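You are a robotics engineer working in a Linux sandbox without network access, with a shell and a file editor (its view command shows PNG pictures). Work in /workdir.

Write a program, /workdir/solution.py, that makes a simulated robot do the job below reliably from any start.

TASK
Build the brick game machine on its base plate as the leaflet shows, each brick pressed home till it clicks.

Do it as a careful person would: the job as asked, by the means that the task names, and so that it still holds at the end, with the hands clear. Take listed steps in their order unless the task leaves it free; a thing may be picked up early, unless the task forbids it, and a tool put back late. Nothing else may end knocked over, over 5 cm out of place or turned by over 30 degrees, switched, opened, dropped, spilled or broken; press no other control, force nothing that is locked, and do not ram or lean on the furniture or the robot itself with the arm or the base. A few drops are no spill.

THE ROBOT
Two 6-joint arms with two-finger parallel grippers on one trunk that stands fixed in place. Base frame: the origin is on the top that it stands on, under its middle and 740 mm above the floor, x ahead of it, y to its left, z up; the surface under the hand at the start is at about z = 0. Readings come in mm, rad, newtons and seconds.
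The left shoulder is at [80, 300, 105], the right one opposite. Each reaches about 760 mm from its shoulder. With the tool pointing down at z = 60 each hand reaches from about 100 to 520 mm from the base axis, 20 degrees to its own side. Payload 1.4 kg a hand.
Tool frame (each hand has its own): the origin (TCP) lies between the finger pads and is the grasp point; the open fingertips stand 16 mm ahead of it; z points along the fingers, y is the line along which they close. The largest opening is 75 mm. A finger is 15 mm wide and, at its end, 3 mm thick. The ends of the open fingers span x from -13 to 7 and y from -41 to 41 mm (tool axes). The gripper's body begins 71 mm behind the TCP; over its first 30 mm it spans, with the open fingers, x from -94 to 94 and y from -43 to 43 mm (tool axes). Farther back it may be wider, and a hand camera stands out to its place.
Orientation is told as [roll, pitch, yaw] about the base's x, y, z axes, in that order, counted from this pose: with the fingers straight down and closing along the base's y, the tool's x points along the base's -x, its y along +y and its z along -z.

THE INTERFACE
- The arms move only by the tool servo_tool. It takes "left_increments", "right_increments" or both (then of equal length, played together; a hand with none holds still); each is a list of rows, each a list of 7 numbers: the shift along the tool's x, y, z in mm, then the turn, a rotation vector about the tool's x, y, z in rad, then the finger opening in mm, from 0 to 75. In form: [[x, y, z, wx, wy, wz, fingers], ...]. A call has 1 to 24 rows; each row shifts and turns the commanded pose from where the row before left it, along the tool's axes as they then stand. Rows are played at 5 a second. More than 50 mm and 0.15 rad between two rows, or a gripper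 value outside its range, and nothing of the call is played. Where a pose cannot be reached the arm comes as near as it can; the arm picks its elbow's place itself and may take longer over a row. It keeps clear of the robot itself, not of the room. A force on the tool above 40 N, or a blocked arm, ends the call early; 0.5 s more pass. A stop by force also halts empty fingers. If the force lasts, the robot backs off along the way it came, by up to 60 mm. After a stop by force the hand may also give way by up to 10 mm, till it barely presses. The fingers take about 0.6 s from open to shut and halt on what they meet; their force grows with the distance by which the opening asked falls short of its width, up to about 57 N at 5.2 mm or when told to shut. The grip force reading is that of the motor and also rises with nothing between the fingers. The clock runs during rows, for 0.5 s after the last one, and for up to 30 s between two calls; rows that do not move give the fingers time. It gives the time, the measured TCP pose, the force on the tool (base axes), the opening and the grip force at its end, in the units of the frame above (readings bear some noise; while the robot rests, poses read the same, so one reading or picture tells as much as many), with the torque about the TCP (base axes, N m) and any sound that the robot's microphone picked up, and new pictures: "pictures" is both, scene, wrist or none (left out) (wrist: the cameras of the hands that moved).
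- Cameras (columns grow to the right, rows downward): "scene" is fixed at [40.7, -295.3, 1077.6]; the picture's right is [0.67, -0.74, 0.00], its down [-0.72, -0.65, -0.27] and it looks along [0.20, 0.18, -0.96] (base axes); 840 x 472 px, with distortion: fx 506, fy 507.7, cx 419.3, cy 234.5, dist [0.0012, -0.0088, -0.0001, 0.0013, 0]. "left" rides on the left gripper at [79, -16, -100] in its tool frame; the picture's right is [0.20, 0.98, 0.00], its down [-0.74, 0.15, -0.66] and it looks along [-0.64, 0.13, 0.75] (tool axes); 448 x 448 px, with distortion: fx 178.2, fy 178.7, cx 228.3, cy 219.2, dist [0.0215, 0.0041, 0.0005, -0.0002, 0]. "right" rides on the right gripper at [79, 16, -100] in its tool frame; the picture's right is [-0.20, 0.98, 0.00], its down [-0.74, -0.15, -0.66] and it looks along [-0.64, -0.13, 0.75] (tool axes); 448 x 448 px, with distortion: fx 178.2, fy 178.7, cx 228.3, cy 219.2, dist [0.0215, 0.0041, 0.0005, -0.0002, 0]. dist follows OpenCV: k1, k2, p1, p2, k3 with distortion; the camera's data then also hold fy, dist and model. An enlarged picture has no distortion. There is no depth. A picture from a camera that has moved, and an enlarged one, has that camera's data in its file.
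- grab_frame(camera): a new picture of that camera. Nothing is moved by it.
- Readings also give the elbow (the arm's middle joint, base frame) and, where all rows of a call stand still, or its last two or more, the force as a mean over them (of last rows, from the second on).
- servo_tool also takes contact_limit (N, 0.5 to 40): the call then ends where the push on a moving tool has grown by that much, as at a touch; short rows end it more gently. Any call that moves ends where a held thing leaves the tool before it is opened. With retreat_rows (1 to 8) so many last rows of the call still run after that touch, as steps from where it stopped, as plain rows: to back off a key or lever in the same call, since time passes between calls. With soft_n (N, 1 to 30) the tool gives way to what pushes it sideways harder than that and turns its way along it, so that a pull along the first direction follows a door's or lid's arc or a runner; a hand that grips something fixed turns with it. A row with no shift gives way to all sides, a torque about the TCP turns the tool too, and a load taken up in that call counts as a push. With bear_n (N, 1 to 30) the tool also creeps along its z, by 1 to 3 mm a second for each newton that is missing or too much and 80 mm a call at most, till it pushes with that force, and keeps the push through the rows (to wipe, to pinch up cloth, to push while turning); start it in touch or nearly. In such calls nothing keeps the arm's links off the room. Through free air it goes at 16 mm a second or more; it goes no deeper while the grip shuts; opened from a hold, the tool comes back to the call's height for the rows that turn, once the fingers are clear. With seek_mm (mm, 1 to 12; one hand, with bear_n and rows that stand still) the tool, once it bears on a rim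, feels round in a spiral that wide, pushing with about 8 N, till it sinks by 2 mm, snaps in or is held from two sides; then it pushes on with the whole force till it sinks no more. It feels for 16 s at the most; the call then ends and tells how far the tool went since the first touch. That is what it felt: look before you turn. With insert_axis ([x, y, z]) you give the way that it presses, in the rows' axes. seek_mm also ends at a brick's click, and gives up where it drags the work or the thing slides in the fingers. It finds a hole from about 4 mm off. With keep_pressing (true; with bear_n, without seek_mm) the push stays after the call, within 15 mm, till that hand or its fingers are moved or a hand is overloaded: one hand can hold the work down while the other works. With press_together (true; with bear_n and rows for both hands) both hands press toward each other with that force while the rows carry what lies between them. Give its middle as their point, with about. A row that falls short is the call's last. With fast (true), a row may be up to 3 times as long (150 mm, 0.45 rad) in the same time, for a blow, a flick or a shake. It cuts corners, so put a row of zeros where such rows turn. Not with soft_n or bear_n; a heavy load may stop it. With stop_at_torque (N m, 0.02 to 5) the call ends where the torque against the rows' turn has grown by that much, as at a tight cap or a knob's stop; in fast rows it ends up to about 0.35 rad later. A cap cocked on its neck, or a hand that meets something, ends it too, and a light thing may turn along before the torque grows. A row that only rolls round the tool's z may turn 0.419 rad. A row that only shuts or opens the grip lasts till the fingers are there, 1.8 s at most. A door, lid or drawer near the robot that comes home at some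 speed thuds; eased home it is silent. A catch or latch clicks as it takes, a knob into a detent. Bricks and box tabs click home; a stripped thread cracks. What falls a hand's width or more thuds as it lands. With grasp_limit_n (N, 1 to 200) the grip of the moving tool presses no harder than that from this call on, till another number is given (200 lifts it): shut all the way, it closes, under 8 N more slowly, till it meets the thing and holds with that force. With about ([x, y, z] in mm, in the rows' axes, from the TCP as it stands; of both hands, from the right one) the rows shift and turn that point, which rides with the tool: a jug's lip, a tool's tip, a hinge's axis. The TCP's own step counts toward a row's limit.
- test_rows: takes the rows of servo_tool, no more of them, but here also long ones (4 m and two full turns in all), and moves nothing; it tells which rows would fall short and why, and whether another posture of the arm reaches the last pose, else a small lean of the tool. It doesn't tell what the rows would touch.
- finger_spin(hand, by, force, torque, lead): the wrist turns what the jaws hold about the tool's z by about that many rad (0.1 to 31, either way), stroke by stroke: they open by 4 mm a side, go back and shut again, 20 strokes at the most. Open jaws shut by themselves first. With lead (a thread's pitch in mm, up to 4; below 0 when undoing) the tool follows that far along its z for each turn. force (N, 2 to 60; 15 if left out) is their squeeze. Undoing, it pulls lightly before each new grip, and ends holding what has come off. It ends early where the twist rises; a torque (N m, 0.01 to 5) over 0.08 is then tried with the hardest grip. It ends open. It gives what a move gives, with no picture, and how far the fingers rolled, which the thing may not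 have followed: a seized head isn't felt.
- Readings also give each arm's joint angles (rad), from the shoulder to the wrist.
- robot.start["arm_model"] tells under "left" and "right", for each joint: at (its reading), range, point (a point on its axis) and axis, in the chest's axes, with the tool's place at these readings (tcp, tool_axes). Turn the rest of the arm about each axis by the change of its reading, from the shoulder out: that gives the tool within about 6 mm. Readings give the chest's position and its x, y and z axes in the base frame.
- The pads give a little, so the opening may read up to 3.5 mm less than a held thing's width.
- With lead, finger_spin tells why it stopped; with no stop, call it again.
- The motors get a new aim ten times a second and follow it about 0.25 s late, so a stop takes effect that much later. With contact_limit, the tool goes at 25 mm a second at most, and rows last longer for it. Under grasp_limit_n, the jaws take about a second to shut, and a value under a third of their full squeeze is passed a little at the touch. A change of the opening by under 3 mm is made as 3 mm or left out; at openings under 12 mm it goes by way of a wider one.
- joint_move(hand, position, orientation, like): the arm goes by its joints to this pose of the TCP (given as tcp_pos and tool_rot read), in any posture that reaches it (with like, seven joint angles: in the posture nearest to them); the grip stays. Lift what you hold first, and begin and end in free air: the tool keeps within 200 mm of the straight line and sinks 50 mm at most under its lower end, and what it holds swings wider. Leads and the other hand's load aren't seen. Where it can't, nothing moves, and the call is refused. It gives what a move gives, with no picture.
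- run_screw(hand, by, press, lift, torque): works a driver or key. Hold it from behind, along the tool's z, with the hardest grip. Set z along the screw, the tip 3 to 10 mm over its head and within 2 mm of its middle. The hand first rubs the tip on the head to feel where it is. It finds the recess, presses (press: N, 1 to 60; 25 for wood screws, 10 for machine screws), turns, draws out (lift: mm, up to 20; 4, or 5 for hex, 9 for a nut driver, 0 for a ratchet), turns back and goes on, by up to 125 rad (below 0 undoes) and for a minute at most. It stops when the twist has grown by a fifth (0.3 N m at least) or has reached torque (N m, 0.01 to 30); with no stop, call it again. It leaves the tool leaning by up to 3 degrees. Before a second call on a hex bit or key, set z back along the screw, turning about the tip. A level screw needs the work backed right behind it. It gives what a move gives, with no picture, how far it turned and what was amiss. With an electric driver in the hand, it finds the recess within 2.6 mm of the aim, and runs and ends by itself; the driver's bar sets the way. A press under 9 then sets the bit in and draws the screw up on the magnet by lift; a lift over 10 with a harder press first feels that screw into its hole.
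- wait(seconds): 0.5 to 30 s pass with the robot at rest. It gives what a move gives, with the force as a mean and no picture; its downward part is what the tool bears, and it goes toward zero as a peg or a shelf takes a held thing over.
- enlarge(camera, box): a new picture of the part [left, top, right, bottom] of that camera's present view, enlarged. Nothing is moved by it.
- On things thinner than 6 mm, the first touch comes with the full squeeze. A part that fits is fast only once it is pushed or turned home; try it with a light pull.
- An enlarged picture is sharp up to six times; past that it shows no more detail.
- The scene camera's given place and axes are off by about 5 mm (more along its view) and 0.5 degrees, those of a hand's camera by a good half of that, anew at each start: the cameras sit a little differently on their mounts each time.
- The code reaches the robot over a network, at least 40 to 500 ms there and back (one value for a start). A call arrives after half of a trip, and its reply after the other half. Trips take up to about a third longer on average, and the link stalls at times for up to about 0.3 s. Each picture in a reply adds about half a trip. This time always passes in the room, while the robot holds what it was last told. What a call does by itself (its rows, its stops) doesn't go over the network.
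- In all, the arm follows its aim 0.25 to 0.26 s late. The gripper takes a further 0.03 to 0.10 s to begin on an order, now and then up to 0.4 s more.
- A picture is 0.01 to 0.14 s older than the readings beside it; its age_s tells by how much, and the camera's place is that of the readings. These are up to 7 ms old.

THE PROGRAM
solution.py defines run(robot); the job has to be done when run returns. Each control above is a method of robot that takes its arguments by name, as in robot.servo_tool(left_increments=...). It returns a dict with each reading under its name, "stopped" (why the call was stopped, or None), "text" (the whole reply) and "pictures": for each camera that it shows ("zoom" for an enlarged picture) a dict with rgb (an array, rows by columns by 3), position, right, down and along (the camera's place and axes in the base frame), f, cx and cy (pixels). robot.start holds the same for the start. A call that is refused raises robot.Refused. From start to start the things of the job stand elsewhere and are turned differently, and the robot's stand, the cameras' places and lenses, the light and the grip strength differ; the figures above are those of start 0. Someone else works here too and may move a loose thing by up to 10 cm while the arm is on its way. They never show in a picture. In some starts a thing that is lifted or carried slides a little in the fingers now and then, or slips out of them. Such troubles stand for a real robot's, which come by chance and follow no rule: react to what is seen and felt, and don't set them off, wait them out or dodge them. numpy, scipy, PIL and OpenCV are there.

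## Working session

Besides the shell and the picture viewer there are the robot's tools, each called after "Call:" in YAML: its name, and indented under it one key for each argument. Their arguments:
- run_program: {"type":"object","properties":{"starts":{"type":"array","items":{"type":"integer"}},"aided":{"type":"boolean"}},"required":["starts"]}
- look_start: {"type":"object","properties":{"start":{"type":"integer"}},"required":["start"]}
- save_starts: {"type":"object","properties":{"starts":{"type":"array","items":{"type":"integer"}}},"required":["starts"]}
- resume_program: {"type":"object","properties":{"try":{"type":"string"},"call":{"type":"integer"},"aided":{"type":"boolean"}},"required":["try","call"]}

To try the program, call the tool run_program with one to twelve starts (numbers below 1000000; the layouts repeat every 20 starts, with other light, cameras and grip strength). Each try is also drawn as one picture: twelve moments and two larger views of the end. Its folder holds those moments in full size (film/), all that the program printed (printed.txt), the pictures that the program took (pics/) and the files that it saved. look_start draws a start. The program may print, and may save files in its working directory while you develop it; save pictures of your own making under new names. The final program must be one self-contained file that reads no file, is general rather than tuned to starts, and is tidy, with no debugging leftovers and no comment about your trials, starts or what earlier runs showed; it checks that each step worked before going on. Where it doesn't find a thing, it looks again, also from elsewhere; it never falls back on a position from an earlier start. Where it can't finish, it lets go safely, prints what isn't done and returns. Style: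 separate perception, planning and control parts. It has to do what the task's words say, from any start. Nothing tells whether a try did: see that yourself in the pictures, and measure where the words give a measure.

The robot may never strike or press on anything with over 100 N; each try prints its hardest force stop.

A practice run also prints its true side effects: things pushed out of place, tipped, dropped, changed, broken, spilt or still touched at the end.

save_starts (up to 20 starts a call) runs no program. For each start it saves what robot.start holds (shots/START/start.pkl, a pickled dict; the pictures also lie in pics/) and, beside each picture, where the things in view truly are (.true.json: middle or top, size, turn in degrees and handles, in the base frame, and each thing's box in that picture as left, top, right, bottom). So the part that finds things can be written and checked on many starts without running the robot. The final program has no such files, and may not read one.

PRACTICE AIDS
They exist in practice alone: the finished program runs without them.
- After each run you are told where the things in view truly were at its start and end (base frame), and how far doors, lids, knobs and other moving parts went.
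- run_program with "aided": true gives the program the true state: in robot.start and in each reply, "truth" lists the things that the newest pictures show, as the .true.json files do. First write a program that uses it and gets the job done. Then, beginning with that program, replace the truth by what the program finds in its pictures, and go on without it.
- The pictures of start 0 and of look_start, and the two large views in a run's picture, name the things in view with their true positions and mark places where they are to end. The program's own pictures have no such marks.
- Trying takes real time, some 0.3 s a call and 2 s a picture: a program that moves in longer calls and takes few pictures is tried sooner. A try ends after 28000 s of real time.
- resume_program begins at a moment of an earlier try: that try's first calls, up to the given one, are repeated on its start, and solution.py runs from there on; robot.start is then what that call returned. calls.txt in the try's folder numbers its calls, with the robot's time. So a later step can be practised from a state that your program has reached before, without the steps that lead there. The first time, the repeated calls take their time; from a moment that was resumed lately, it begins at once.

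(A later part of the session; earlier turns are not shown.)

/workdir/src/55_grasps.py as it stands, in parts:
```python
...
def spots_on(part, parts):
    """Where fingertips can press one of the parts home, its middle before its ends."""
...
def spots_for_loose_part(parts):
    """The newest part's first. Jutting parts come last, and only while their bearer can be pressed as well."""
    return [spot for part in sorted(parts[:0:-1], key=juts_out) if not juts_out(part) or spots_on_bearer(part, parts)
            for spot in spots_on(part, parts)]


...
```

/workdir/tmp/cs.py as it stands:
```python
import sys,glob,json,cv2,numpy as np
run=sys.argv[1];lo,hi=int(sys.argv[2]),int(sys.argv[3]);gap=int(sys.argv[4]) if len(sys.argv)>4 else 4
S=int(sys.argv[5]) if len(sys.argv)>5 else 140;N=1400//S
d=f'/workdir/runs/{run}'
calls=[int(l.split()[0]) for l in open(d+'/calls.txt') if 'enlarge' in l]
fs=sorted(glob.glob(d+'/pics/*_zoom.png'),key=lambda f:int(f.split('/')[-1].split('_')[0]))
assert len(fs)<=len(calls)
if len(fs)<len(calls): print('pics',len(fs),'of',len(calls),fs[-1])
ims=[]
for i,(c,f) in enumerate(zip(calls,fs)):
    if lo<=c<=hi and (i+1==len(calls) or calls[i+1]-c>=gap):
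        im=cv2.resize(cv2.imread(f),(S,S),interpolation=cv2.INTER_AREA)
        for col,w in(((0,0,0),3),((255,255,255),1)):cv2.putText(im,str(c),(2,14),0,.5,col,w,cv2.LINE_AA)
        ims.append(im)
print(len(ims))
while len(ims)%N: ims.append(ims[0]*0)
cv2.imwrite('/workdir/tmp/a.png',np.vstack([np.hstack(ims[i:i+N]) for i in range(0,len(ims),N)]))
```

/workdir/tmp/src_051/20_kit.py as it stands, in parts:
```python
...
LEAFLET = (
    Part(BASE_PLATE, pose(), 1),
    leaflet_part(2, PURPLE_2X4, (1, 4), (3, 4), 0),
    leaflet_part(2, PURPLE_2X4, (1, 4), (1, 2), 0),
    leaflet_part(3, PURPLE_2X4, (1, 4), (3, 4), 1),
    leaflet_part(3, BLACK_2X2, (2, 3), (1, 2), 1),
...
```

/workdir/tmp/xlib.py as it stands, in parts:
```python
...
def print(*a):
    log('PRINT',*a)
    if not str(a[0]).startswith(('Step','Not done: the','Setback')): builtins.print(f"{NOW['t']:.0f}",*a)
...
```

View /workdir/tmp/a.png

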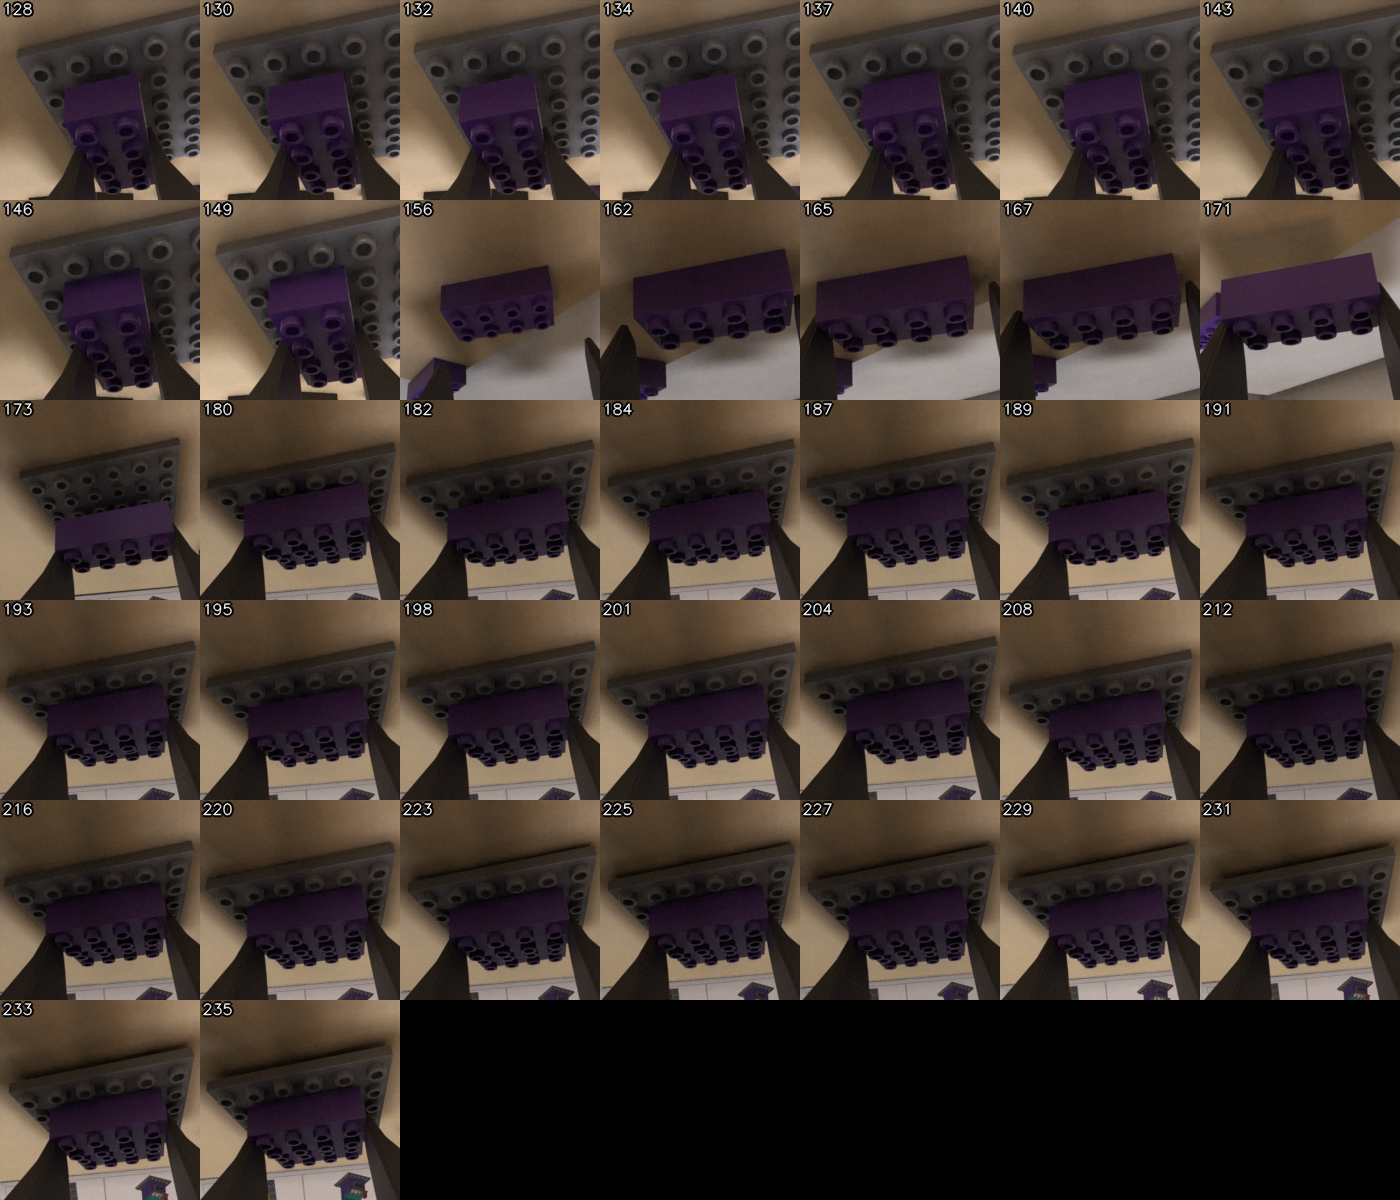

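```bash
cd /workdir; grep -n "def juts_out" -B3 -A115 src/55_grasps.py; cat mk.sh; cat tmp/x.py; wc -l tmp/xlib.py
```

```text
115-    return any((part.kind.solid.distance(apply(inverse(part.frame), points)) < 0.5).any() for part in parts)
116-
117-
118:def juts_out(part):
119-    """Whether there is air below the studs that take the part, so that a hard push would pry its bearer off."""
120-    foot = apply(part.frame, engaged_studs(part)[0])
121-    return not all(filled(LEAFLET, foot - depth * Z) for depth in np.arange(1, foot[2], PLATE_HEIGHT))
122-
123-
124-def rising_forces(part):
125-    """A light touch, then small steps from where the part's studs may go in up to what they can need."""
126-    count = len(engaged_studs(part))
127-    most = min(7 + 5 * count, 6 + 3.5 * count if juts_out(part) else HARDEST_PRESS)
128-    return [3.5, *np.arange(max(2 * count + 1, 5), most - 0.5, 1 + count / 2), most]
129-
130-
131-@dataclass(eq=False)
132-class PressingSpot:
133-    part: Part
134-    top: np.ndarray  # in the model's frame
135-    forces: np.ndarray
136-
137-
138-def spots_on(part, parts):
139-    """Where fingertips can press one of the parts home, its middle before its ends."""
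140-    studs = engaged_studs(part)
141-    if juts_out(part):
142-        groups, forces = studs[:, None], np.arange(3, 10, 1.5)
143-    else:
144-        groups = [studs] + [studs[studs[:, 0] * way > 0] for way in (-1, 1)]
145-        forces = np.arange(4, min(14 + 3.5 * len(studs), HARDEST_PRESS + 1), 5)
146-    on_studs = part.kind.studs.min(0) - 3.5 * (X + Y), part.kind.studs.max(0) + 3.5 * (X + Y)
147-    tops = [apply(part.frame, np.clip(group.mean(0), *on_studs) + STUD_HEIGHT * Z) for group in groups]
148-    return [PressingSpot(part, top, forces) for top in tops if not filled(parts, top + FINGER_CONE)]
149-
150-
151-def spots_on_bearer(part, parts):
152-    foot = apply(part.frame, engaged_studs(part)) - Z
153-    return [spot for other in parts if filled([other], foot) for spot in spots_on(other, parts)]
154-
155-
156-def spots_for_loose_part(parts):
157-    """The newest part's first. Jutting parts come last, and only while their bearer can be pressed as well."""
158-    return [spot for part in sorted(parts[:0:-1], key=juts_out) if not juts_out(part) or spots_on_bearer(part, parts)
159-            for spot in spots_on(part, parts)]
160-
161-
162-def free_places(arms, world, without=None):
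163-    """Level places with room around them: one that both arms reach, and one before each arm."""
164-    things = [thing for thing in world.things if thing is not without]
165-    places = np.concatenate([table_cells(side, 0, 380) for side in HANDS.values()])
166-    places[:, 2] = world.board.height(places)
167-    places = places[(np.abs(world.board.inside(places)) > 52) & (world.board.depths(places)[:, 2] > 0)]
168-    room = Blocks([each for thing in things for each in thing.blocks] + stand_blocks(arms)).distances(places)
169-    merit = np.minimum(room, 85) + 0.4 * np.minimum(norm(places - world.model.frame[:3, 3]), 190) - 1000 * (room < 45)
170-    strain = [0.3 * np.maximum(np.abs(norm(places - arm.chain.base) - 340) - 60, 0) for arm in arms]
171-    return places[sorted({(merit - each).argmax() for each in (np.max(strain, 0), *strain)})]
172-
173-
174-def spots_at(places, rests):
175-    return [shift(place + rest.height * Z) @ turn(Z * angle) @ rest.frame
176-            for rest in rests for place in places for angle in np.arange(12) * np.pi / 6]
177-
178-
179-def spots_as_held(arms, world, arm):
180-    """Where the piece in this arm's hand could be laid, the least change of posture first."""
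181-    def change(spot):
182-        q = arm.calibration.solve(spot @ inverse(arm.held.frame))
183-        return np.inf if q is None else norm(q - arm.q) + 3 * (1 - spot[2, 2])
184-
185-    return sorted(spots_at(free_places(arms, world), arm.held.shape.all_rests), key=change)
186-
187-
188-@dataclass
189-class Move:
190-    """Take a piece, then build it in or, if a spot is given, set it down there."""
191-    cost: float
192-    piece: Thing
193-    arm: object
194-    grasp: Grasp
195-    spot: np.ndarray = None
196-
197-
198-def cheapest_first(moves):
199-    return sorted((move for move in moves if move.cost < np.inf), key=lambda move: move.cost)
200-
201-
202-def least_cost(moves):
203-    return min((move.cost for move in moves), default=np.inf)
204-
205-
206-class Planner:
207-    """Plans for one part of the leaflet in the world as it now stands. Moves like those tried before cost more."""
208-
209-    def __init__(self, arms, world, part, tried=()):
210-        self.arms, self.world, self.part, self.kind, self.tried = arms, world, part, part.kind, tried
211-        self.exact = {arm: Space(arm, arms, world, world.things) for arm in arms}
212-        self.open_side = away_from_neighbours(part, world.model.shape.parts)
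213-        self.edges = upright_edges(world.model.shape.parts, part.frame[2, 3])
214-        self.building_cost = functools.cache(self._building_cost)
215-
216-    def seat(self, arm, grasp, held=None):
217-        """Cost and pose of the best of the equal ways to seat a piece. One that is held already gets more leeway."""
218-        lenient, tool_in_piece = (1, inverse(held.frame)) if held else (0, grasp.tool)
219-        slack = LEAST_SLACK - 0.03 * lenient
220-        space, load = self.exact[arm], engaged_studs(self.part).mean(0)
221-        best = np.inf, None
222-        for target in equal_poses(self.kind, self.part.frame):
223-            tool, to_tool = self.world.model.frame @ target @ tool_in_piece, inverse(target @ tool_in_piece)
224-            point, edges = apply(to_tool @ self.part.frame, load), apply(to_tool, self.edges)
225-            off_load = abs((apply(tool, point) - apply(tool, (TIP - 4) * Z)) @ np.cross(Z, tool[:3, 1]))
226-            q = space.posture(tool, slack)
227-            if off_load > 6.5 or q is None or space.posture(shift(30 * Z) @ tool, slack) is None:
228-                continue
229-            # The pads give, so the shut fingers would come down on a neighbour that is flush with the gripped faces.
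230-            edge_gap = finger_edge_gap(edges[np.abs(np.abs(edges[:, 1]) - grasp.width / 2) < 2]) + 1.5 * lenient
231-            aim, gap = pressing_aim(arm.chain, q, point, HARDEST_PRESS), space.clearance(q, grasp.release)
232-            if arm.chain.slack(aim) > slack - 0.04 and gap > -0.9 * lenient and edge_gap > 0.8:
233-                strain = (norm(arm.chain.jacobian(q, point)[2, 3:]) / 60) ** 2 + off_load / 4 + 0.15 / arm.chain.slack(q)
cat src/[0-8]*.py tmp/xlib.py tmp/x.py > solution.py
LIMIT=1500;RESUME=('048_start708',767);DEVLOOK=False
128 tmp/xlib.py
```

```bash
cd /workdir && python3 tmp/cs.py 063_start1102 700 1250 3 116
```

```text
86
```

View /workdir/tmp/a.png

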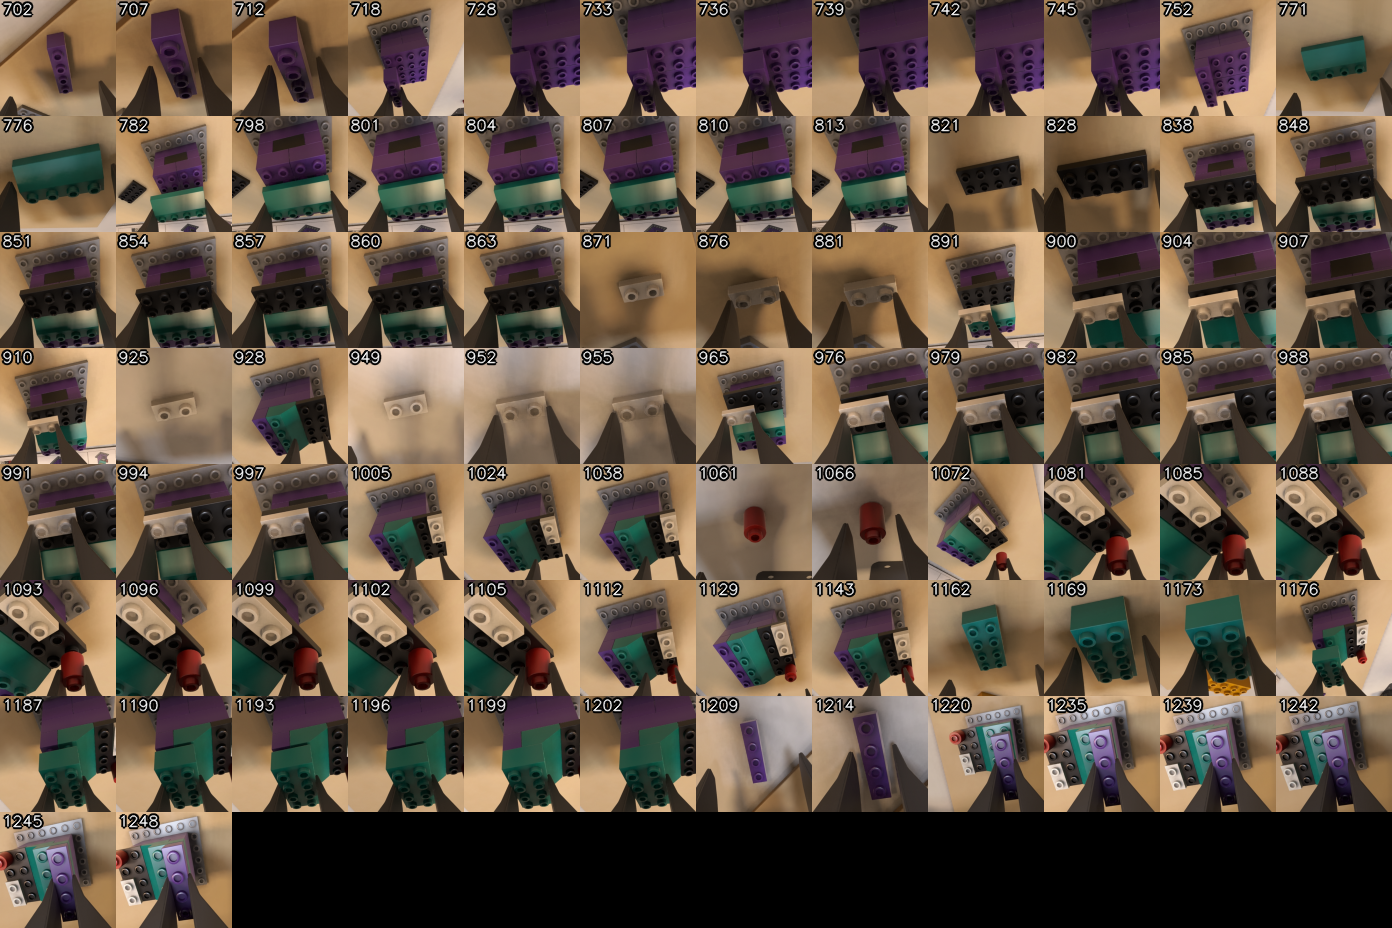

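```bash
cd /workdir && python3 tmp/cs.py 063_start1102 1250 1500 3 116 && cp tmp/a.png tmp/c1.png && python3 tmp/cs.py 063_start1111 100 1700 11 116 && cp tmp/a.png tmp/c2.png && python3 tmp/cs.py 063_start1115 150 1700 11 116 && python3 -c "
import cv2,numpy as np
a=[cv2.imread(f'tmp/{n}.png') for n in('c1','c2','a')]
s=np.full((10,a[0].shape[1],3),255,'u1')
cv2.imwrite('tmp/a.png',np.vstack([a[0],s,a[1],s,a[2]]))"; cat tmp/xlib.py
```

```text
30
29
23

import pickle,time,traceback,builtins
np.set_printoptions(precision=2,suppress=True,linewidth=220)
LOGF=open('dev.txt','w');REC=dict(pulses=[],views=[],fits=[]);NOW=dict(t=0,call=0,pic=0)
def log(*a): builtins.print(f"[{NOW['t']:.0f} c{NOW['call']} v{len(REC['views'])-1}]",*a,file=LOGF,flush=True)
def print(*a):
    log('PRINT',*a)
    if not str(a[0]).startswith(('Step','Not done: the','Setback')): builtins.print(f"{NOW['t']:.0f}",*a)
class Spy:
    def __init__(s,r):
        s.r=r;s.start=dict(r.start)
        if RESUME: s.start['pictures']=pickle.load(open(f'/workdir/runs/{RESUME[0]}/rec.pkl','rb'))['start']['pictures']
        s.Refused=r.Refused
    def __getattr__(s,n):
        def f(**k):
            if NOW['t']>LIMIT: raise KeyboardInterrupt
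            x=getattr(s.r,n)(**k);NOW['call']+=1;NOW['t']=x.get('t',NOW['t'])
            if x.get('heard'): log('HEARD',x['heard'],'|',[f.name for f in traceback.extract_stack() if f.name not in ('_','f','play')][-2:])
            elif 'heard' in x['text']: log('LOSTSOUND',n,x['text'][-200:])
            if x.get('stopped'): log('STOPPED',x['stopped'],[l for l in x['text'].split('\n') if not l.startswith(('left','right','chest','t:'))])
            if 'out of reach' in x['text']: log('SHORT',[l for l in x['text'].split('\n') if 'out of reach' in l],[f.name for f in traceback.extract_stack() if f.name not in ('_','f','play')][-3:])
            return x
        return f
def wrapm(owner,name):
    def deco(w):
        old=getattr(owner,name) if owner else globals()[name]
        def f(*a,**k): return w(old,*a,**k)
        setattr(owner,name,f) if owner else globals().__setitem__(name,f)
    return deco
DEG=np.array([1,1,1,57.3,57.3,57.3])
def desc(t): return f"{t.kind.name} {t.centre.round()} y{np.degrees(heading(t.frame)):.0f} t{np.degrees(np.arccos(np.clip(t.frame[2,2],-1,1))):.0f} s{t.score:.2f}"
@wrapm(Arm,'take')
def _(o,a,area):
    v=o(a,area);d=dict(v.data);d['rgb']=cv2.imencode('.jpg',d['rgb'],[cv2.IMWRITE_JPEG_QUALITY,97,cv2.IMWRITE_JPEG_SAMPLING_FACTOR,cv2.IMWRITE_JPEG_SAMPLING_FACTOR_444])[1]
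    w=JOB[0].world
    REC['views'].append(dict(data=d,hand=a.hand,q=v.q,camera=v.camera,mount=a.calibration.mount,opening=v.opening,board=w.board and w.board.frame,model=w.model and (w.model.frame.copy(),len(w.model.shape.parts))));return v
@wrapm(Arm,'nudge')
def _(o,a,e,J):
    q=a.q.copy();K=(a.bands.copy(),a.stiction.copy());aims=[];p=a.play
    a.play=lambda A,*r:(aims.append(np.array(A)),p(A,*r))
    try:o(a,e,J)
    finally:del a.play
    REC['pulses'].append((a.hand,q,aims[0]-q,a.q-q,K,e))
@wrapm(None,'refit')
def _(o,p,t,c,f=()):
    r=o(p,t,c,f);REC['fits'].append((len(REC['views'])-1,t.kind.name,len(t.shape.parts),t.frame.copy(),c,r.frame.copy(),r.score,[x.extremes for x in f]));return r
@wrapm(None,'pieces_in')
def _(o,v,*a):
    r=o(v,*a)
    if JOB[0].world.pieces:log('  found',[desc(t) for t in r if t.score>.4])
    return r
@wrapm(None,'mount_from_fingertips')
def _(o,v):
    r=o(v);log('mount',round(r[1],2));return r
@wrapm(Job,'prepare')
def _(o,j):
    r=o(j);log('board',j.world.board.frame[:2,3],heading(j.world.board.frame),'offsets',[a.calibration.offsets*1e3 for a in j.arms])
    for t in j.world.things:log('  ',desc(t))
    return r
@wrapm(None,'pick_up')
def _(o,s,m):
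    log(f'PICK #{LEAFLET.index(JOB[0].missing[0])}',desc(m.piece),m.arm.hand,f'own {s.space(m.arm).own_clearance(m.arm.calibration.solve(m.piece.frame@m.grasp.tool),m.grasp.opening):.0f} cost {m.cost:.1f} facing {m.grasp.facing} pitch {m.grasp.pitch:.2f} studs {m.grasp.on_studs} skew {norm(m.grasp.skew):.2f}',None if m.spot is None else m.spot[:3,3].round());snap()
    o(s,m);log('  held',m.arm.opening,f'{m.arm.held.score:.2f}',twist_between(inverse(m.grasp.tool),m.arm.held.frame)*DEG)
@wrapm(None,'close_in')
def _(o,a,p,g,m):
    n=len(REC['pulses']);o(a,p,g,m);log('  grasp err',twist_between(p.frame@g.tool,a.tool)*DEG,'pulses',len(REC['pulses'])-n,f"s{REC['fits'][-1][6]:.2f}")
@wrapm(Seating,'observe')
def _(o,s,*a):
    o(s,*a);log('    ',[f.name for f in traceback.extract_stack() if f.name not in ('_','f','clicks')][-1][:5],getattr(s.arm,'asked',0),'miss',s.miss*DEG,f'{s.arm.held.score:.2f} {s.model.score:.2f}','F',s.arm.force,'W',s.seat[:3,3].round(1),(s.model.frame[2,:2]*57).round(1),f'd{norm(s.ranging.sights[-1])-s.ranging.distance:.1f}');s.arm.asked=0
@wrapm(Seating,'run')
def _(o,s):
    r=o(s);log('SEATED',s.part.kind.name);return r
@wrapm(None,'press_with_fingertips')
def _(o,s,p):
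    n=len(s.sounds);o(s,p);log('FINGERTIP',p.part.kind.name,p.top.round(),'click' in s.sounds[n:])
@wrapm(Arm,'press')
def _(o,a,p,f,*t):
    o(a,p,f,*t);a.asked=f
    if not a.held: log('     tip',f,'F',a.force,apply(inverse(JOB[0].world.model.frame)@a.tool,p).round(1))
@wrapm(Seating,'let_go')
def _(o,s):
    o(s)
    if DEVLOOK: s.arm.look(s.model.extremes)
@wrapm(Job,'prepare')
def _(o,j):
    if RESUME is None: return o(j)
    R=pickle.load(open(f'/workdir/runs/{RESUME[0]}/rec.pkl','rb'));restore(j,R['snaps'][RESUME[1]]);NOW['call']=RESUME[1];return True
@wrapm(Job,'build')
def _(o,j):
    try:o(j)
    except Exception as e:
        if not isinstance(e,Setback):print(traceback.format_exc()[-900:])
        raise
@wrapm(Arm,'allows')
def _(o,*a):
    r=o(*a);log('  allows',r);return r
@wrapm(None,'likeliest_offset')
def _(o,f):
    r=o(f)
    if f:log('    offset',r,'after',f[-1])
    return r
for _n in ('look_around','search_table','find_model','inspect_model'):
    @wrapm(Station,_n)
    def _(o,*a,_n=_n):
        log(_n);return o(*a)
JOB=[];SNAPS={}
@wrapm(Job,'__init__')
def _(o,j,r): o(j,r);JOB.append(j)
def snap():
    j=JOB[0];w=j.world
    SNAPS[NOW['call']]=pickle.loads(pickle.dumps(dict(arms=[dict(aim=a.aim,push=a.push,bands=a.bands,stiction=a.stiction,fingers=a.fingers,given_mount=a.given_mount,mount=a.calibration.mount,offsets=a.calibration.offsets,q=a.q) for a in j.arms],board=w.board.frame,model=(w.model.frame,len(w.model.shape.parts)),pieces=[(p.kind.name,p.frame) for p in w.pieces])))
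def restore(j,S):
    for a,d in zip(j.arms,S['arms']):
        d=dict(d);a.calibration.mount=d.pop('mount');a.calibration.offsets=d.pop('offsets');a.__dict__.update(d)
    w=j.world;w.board=Board(S['board'] if S['board'].ndim>1 else shift([*S['board']+BOARD_HALF,0]));w.model=Thing(model_shape(LEAFLET[:S['model'][1]]),S['model'][0]);K={k.name:k for k in KIT}
    w.pieces=[Thing(piece_shape(K[n]),f,.8) for n,f in S['pieces']]
@wrapm(None,'run')
def _(o,robot):
    try: o(Spy(robot))
    except KeyboardInterrupt: print('LIMIT')
    except Exception: print(traceback.format_exc()[-900:])
    finally:
        builtins.print('built',17-len(JOB[0].missing),'t',round(NOW['t']),'cpu',round(time.process_time()));REC['snaps']=SNAPS;REC['start']=robot.start
        size=len(pickle.dumps(REC))
        for v in REC['views']:
            if size<36e6: break
            old=v['data']['rgb'];v['data']['rgb']=cv2.imencode('.jpg',cv2.imdecode(old,1),[cv2.IMWRITE_JPEG_QUALITY,80])[1];size-=len(old)-len(v['data']['rgb'])
        pickle.dump(REC,open('rec.pkl','wb'))
```

View /workdir/tmp/a.png

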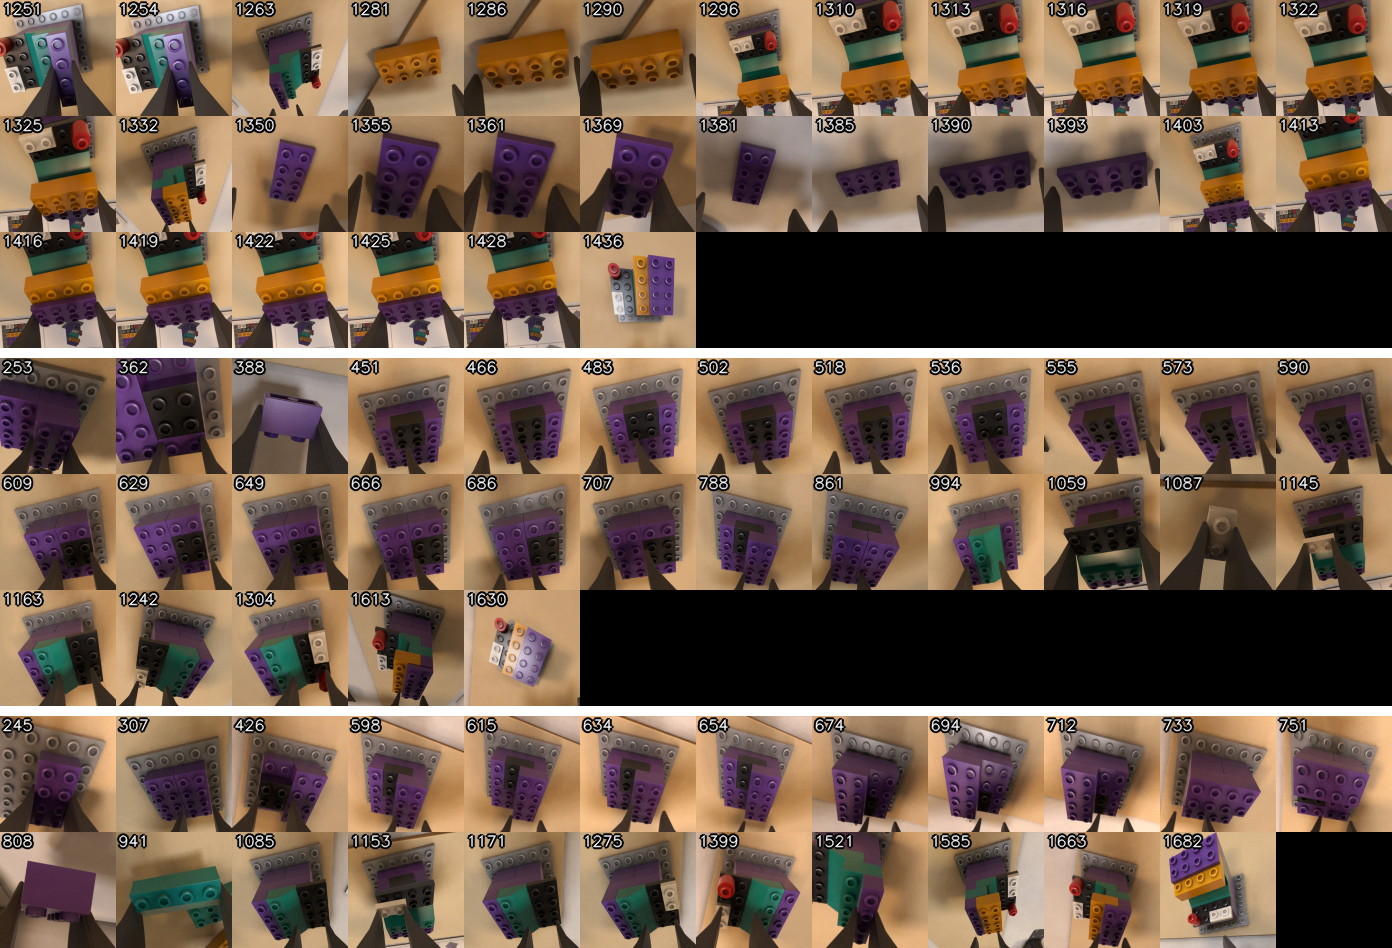

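```bash
cd /workdir && python3 tmp/cs.py 063_start1102 100 700 11 155 && cp tmp/a.png tmp/c1.png && python3 tmp/cs.py 063_start1111 405 452 1 155 && cp tmp/a.png tmp/c2.png && python3 tmp/cs.py 063_start1115 520 600 1 155 && python3 -c "
import cv2,numpy as np
a=[cv2.imread(f'tmp/{n}.png') for n in('c1','c2','a')]
s=np.full((10,a[0].shape[1],3),255,'u1')
cv2.imwrite('tmp/a.png',np.vstack([a[0],s,a[1],s,a[2]]))"; for x in "1111 420 452" "1115 555 600"; do set -- $x; awk -v a=$2 -v b=$3 '$1>=a && $1<=b {printf "%s:%.1f:%s ", $1,$2-p,substr($4,1,1)} {p=$2}' runs/063_start$1/calls.txt; echo; done
```

```text
10
12
22
420:0.3:e 421:1.9:s 422:1.0:s 423:1.4:s 424:1.3:s 425:1.4:s 426:0.4:e 427:1.6:s 428:0.3:e 429:1.8:s 430:1.3:s 431:0.3:e 432:2.6:s 433:1.3:s 434:0.3:e 435:2.6:s 436:1.2:s 437:0.4:e 438:2.6:s 439:1.2:s 440:0.5:e 441:2.5:s 442:1.3:s 443:0.3:e 444:1.6:s 445:1.5:s 446:1.4:s 447:1.5:s 448:1.0:s 449:1.7:s 450:3.8:s 451:0.3:e 452:2.1:s 
555:1.8:s 556:1.6:s 557:0.9:s 558:1.3:s 559:0.1:e 560:1.2:s 561:0.1:e 562:1.3:s 563:1.0:s 564:1.6:s 565:0.1:e 566:3.0:s 567:0.1:e 568:1.3:s 569:1.3:s 570:1.3:s 571:1.2:s 572:0.2:e 573:1.3:s 574:0.1:e 575:1.4:s 576:0.2:e 577:1.4:s 578:1.1:s 579:0.2:e 580:2.3:s 581:1.0:s 582:0.2:e 583:2.4:s 584:1.0:s 585:0.1:e 586:2.4:s 587:1.0:s 588:0.1:e 589:2.3:s 590:1.1:s 591:0.1:e 592:1.3:s 593:1.3:s 594:1.2:s 595:0.9:s 596:1.5:s 597:1.4:s 598:0.1:e 599:1.8:s 600:0.9:s 
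```

View /workdir/tmp/a.png

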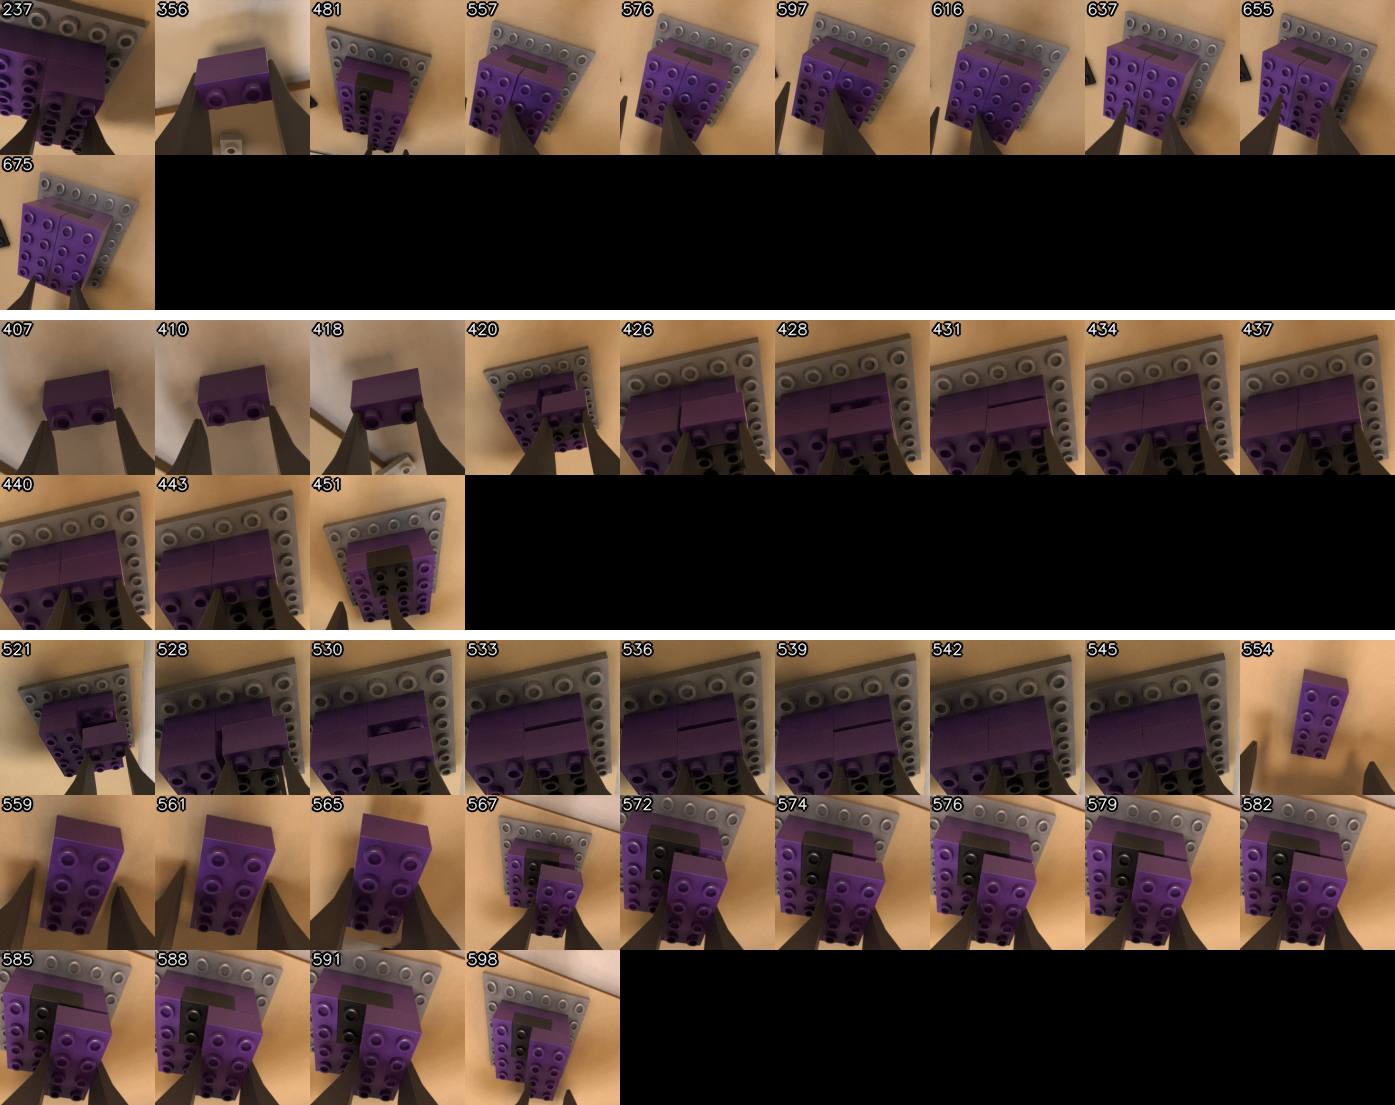

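```bash
cd /workdir; cat > solution.py <<'E'
def run(robot):
    s = robot.start
    print("start", s.get("heard"), [l[:400] for l in s["text"].split("\n") if not l.startswith(("left_", "right_", "chest"))], s["left_contact_force"], s["right_contact_force"], s["right_joint angles"], s["right_tcp_pos"])
    for _ in range(5):
        r = robot.wait(seconds=0.5)
        print(r["t"], r.get("heard"))
E
cp solution.py tmp/listen.py; cat tmp/dev.py; python3 - <<'E'
import sys; sys.path.insert(0,'tmp')
from dev import *
for n in (6,7,8):
    b=LEAFLET[:n+1]
    print(n,len(spots_on(b[-1],b)),[(LEAFLET.index(s.part)) for s in spots_for_loose_part(b)])
E
python3 tmp/cs.py 063_start1102 500 700 8; python3 tmp/cs.py 063_start1115 590 800 8;  awk -v a=510 -v b=580 '$1>=a && $1<=b {printf "%s:%.1f:%s ", $1,$2-p,substr($4,1,1)} {p=$2}' runs/063_start1102/calls.txt
```

```text
import os;os.environ["OMP_NUM_THREADS"]=os.environ["OPENBLAS_NUM_THREADS"]="1"
import glob,sys,pickle,time
for _f in sorted(glob.glob('/workdir/src/[0-8]*.py')): exec(compile(open(_f).read(),_f,'exec'))
np.set_printoptions(precision=2,suppress=True,linewidth=200)
def draw(pic,items,k=2,im=None):
    if im is None: im=cv2.resize(pic.rgb[...,::-1],None,fx=k,fy=k,interpolation=cv2.INTER_CUBIC)
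    for o,T,scr,c in items:
        for u in pic.project(apply(T,o.points[o.visible(T,scr)])):
            cv2.circle(im,tuple(int(x) for x in np.clip(((u+.5)*k-.5)*16,-1e5,1e5)),10,c,-1,cv2.LINE_AA,4)
    return im
def sheet(ims,cols,path='/workdir/tmp/a.png'):
    ims=list(ims)
    while len(ims)%cols: ims.append(ims[0]*0)
    cv2.imwrite(path,np.vstack([np.hstack(ims[i:i+cols]) for i in range(0,len(ims),cols)]))
6 3 [6, 6, 6, 5, 5, 5, 4, 4, 4, 3, 3, 3]
7 3 [7, 7, 7, 6, 6, 6, 4, 3]
8 3 [8, 8, 8, 7, 7, 7]
8
9
510:2.0:s 511:0.9:s 512:1.7:s 513:0.3:e 514:5.4:s 515:0.2:e 516:1.4:s 517:1.3:s 518:1.2:s 519:1.5:s 520:1.3:s 521:0.2:e 522:1.4:s 523:0.2:e 524:1.4:s 525:0.1:e 526:1.4:s 527:0.2:e 528:1.5:s 529:0.2:e 530:1.4:s 531:0.2:e 532:1.4:s 533:0.2:e 534:1.8:s 535:1.1:s 536:0.2:e 537:2.4:s 538:1.1:s 539:0.2:e 540:2.4:s 541:1.1:s 542:0.2:e 543:2.3:s 544:1.1:s 545:0.3:e 546:2.3:s 547:1.1:s 548:0.2:e 549:1.8:s 550:1.4:s 551:1.5:s 552:1.3:s 553:1.4:s 554:0.9:s 555:1.3:s 556:4.1:s 557:0.2:e 558:1.9:s 559:0.9:s 560:1.1:s 561:1.1:s 562:1.2:s 563:1.1:s 564:1.5:s 565:2.1:s 566:2.1:s 567:2.1:s 568:2.1:s 569:2.1:s 570:1.7:s 571:1.5:s 572:1.3:s 573:0.9:s 574:1.3:s 575:1.5:s 576:0.2:e 577:1.8:s 578:0.9:s 579:1.3:s 580:1.1:s 
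```

Call:
resume_program:
  try: "063_start1100"
  call: 205

```text
start 1100: the program ran to its end; ended at 322 s after 5 calls; force stops 0; side effects: cabinet is still touched; picture: runs/064_start1100/film.png
truly, at the start (base frame, mm): grey base plate middle [312.0, -235.0, 14.0], turned -80.0 degrees; purple two-by-four brick middle [379.0, 136.0, 21.0], turned 146.0 degrees; purple two-by-four brick middle [501.0, 166.0, 21.0], turned -173.0 degrees; black two-by-two brick middle [336.0, -119.0, 21.0], turned 75.0 degrees; purple two-by-four brick middle [506.0, 18.0, 21.0], turned 79.0 degrees; purple one-by-two brick middle [89.0, -455.0, 12.0], turned 110.0 degrees; purple two-by-four brick middle [486.0, -87.0, 21.0], turned -148.0 degrees; purple two-by-four brick middle [216.0, 164.0, 17.0], turned -91.0 degrees; purple one-by-four brick middle [229.0, -538.0, 21.0], turned 55.0 degrees; teal two-by-four sloped brick middle [368.0, -458.0, 21.0], turned 128.0 degrees; black two-by-four building plate middle [387.0, -106.0, 14.0], turned -88.0 degrees; red round brick middle [211.0, 17.0, 8.0], turned 88.0 degrees; white one-by-two building plate middle [156.0, -57.0, 5.0], turned -43.0 degrees; teal two-by-four brick middle [371.0, -546.0, 21.0], turned -122.0 degrees; purple one-by-four brick middle [261.0, -129.0, 21.0], turned 0.0 degrees; yellow two-by-four brick middle [474.0, -476.0, 21.0], turned 86.0 degrees
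truly, at the end (base frame, mm): grey base plate middle [312.0, -234.0, 14.0], turned -79.0 degrees; purple two-by-four brick middle [296.0, -237.0, 30.0], turned 101.0 degrees; purple two-by-four brick middle [501.0, 166.0, 21.0], turned -173.0 degrees; black two-by-two brick middle [336.0, -119.0, 21.0], turned 75.0 degrees; purple two-by-four brick middle [506.0, 18.0, 21.0], turned 79.0 degrees; purple one-by-two brick middle [89.0, -455.0, 12.0], turned 110.0 degrees; purple one-by-two brick middle [200.0, -288.0, 8.0], turned -95.0 degrees; purple two-by-four brick middle [327.0, -231.0, 27.0], turned -79.0 degrees; purple two-by-four brick middle [216.0, 164.0, 17.0], turned -91.0 degrees; purple one-by-four brick middle [229.0, -538.0, 21.0], turned 55.0 degrees; teal two-by-four sloped brick middle [368.0, -458.0, 21.0], turned 128.0 degrees; black two-by-four building plate middle [387.0, -106.0, 14.0], turned -88.0 degrees; red round brick middle [211.0, 17.0, 8.0], turned 88.0 degrees; white one-by-two building plate middle [156.0, -57.0, 5.0], turned -43.0 degrees; teal two-by-four brick middle [371.0, -546.0, 21.0], turned -122.0 degrees; purple one-by-four brick middle [261.0, -129.0, 21.0], turned 0.0 degrees
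start None ['t: 316.6', "right hand out of reach, approached as far as the arm can: row 1 (row 1: the arm would meet the robot's body; short by 6.0 mm and 0.017 rad)", "right joints allow a turn about the tool's z of: [2.094, 0.0]"] [1.0, -2.1, 3.5] [1.3, -0.5, 16.4] [0.318, -0.354, 0.0, 2.478, 0.548, 1.658, 0.105] [289.4, -235.0, 41.2]
317.6 None
318.7 None
319.8 None
320.8 None
321.9 None
```

Call:
resume_program:
  try: "063_start1111"
  call: 433

```text
start 1111: the program ran to its end; ended at 708 s after 5 calls; force stops 0; side effects: cabinet is still touched; picture: runs/065_start1111/film.png
truly, at the start (base frame, mm): grey base plate middle [330.0, -62.0, 14.0], turned 86.0 degrees; purple two-by-four brick middle [445.0, 290.0, 20.0], turned -124.0 degrees; purple two-by-four brick middle [371.0, 275.0, 21.0], turned 90.0 degrees; black two-by-two brick middle [399.0, 34.0, 21.0], turned -59.0 degrees; purple two-by-four brick middle [520.0, 167.0, 21.0], turned 84.0 degrees; purple one-by-two brick middle [288.0, -460.0, 21.0], turned 150.0 degrees; purple one-by-two brick middle [199.0, -23.0, 8.0], turned -92.0 degrees; purple two-by-four brick middle [481.0, 71.0, 21.0], turned -3.0 degrees; purple two-by-four brick middle [427.0, 190.0, 21.0], turned -37.0 degrees; purple one-by-four brick middle [96.0, -459.0, 12.0], turned 2.0 degrees; teal two-by-four sloped brick middle [313.0, -387.0, 21.0], turned -174.0 degrees; black two-by-four building plate middle [335.0, -201.0, 14.0], turned 65.0 degrees; red round brick middle [187.0, -228.0, 12.0], turned -60.0 degrees; white one-by-two building plate middle [218.0, 132.0, 12.0], turned 170.0 degrees; teal two-by-four brick middle [488.0, -348.0, 21.0], turned 131.0 degrees; purple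 one-by-four brick middle [230.0, 214.0, 21.0], turned 118.0 degrees
truly, at the end (base frame, mm): grey base plate middle [331.0, -61.0, 14.0], turned 86.0 degrees; purple two-by-four brick middle [445.0, 290.0, 20.0], turned -124.0 degrees; purple two-by-four brick middle [315.0, -60.0, 27.0], turned 86.0 degrees; black two-by-two brick middle [315.0, -60.0, 46.0], turned -94.0 degrees; purple two-by-four brick middle [520.0, 167.0, 21.0], turned 84.0 degrees; purple one-by-two brick middle [317.0, -36.0, 46.0], turned -4.0 degrees; purple one-by-two brick middle [313.0, -84.0, 47.0], turned -4.0 degrees; purple two-by-four brick middle [347.0, -62.0, 46.0], turned -94.0 degrees; purple two-by-four brick middle [347.0, -62.0, 27.0], turned -94.0 degrees; purple one-by-four brick middle [96.0, -459.0, 12.0], turned 2.0 degrees; teal two-by-four sloped brick middle [313.0, -387.0, 21.0], turned -174.0 degrees; black two-by-four building plate middle [335.0, -201.0, 14.0], turned 65.0 degrees; white one-by-two building plate middle [218.0, 132.0, 12.0], turned 170.0 degrees; teal two-by-four brick middle [488.0, -348.0, 21.0], turned 131.0 degrees; purple one-by-four brick middle [230.0, 214.0, 21.0], turned 118.0 degrees; yellow two-by-four brick middle [397.0, -466.0, 21.0], turned -154.0 degrees
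start None ['t: 701.6', "right joints allow a turn about the tool's z of: [2.967, -1.222]"] [-0.8, -0.1, -4.0] [-0.1, -0.6, 2.2] [0.766, 0.246, 0.0, 1.73, 0.998, 1.447, -0.768] [313.6, -69.3, 75.3]
702.9 None
704.2 None
705.6 None
706.9 None
708.2 None
```

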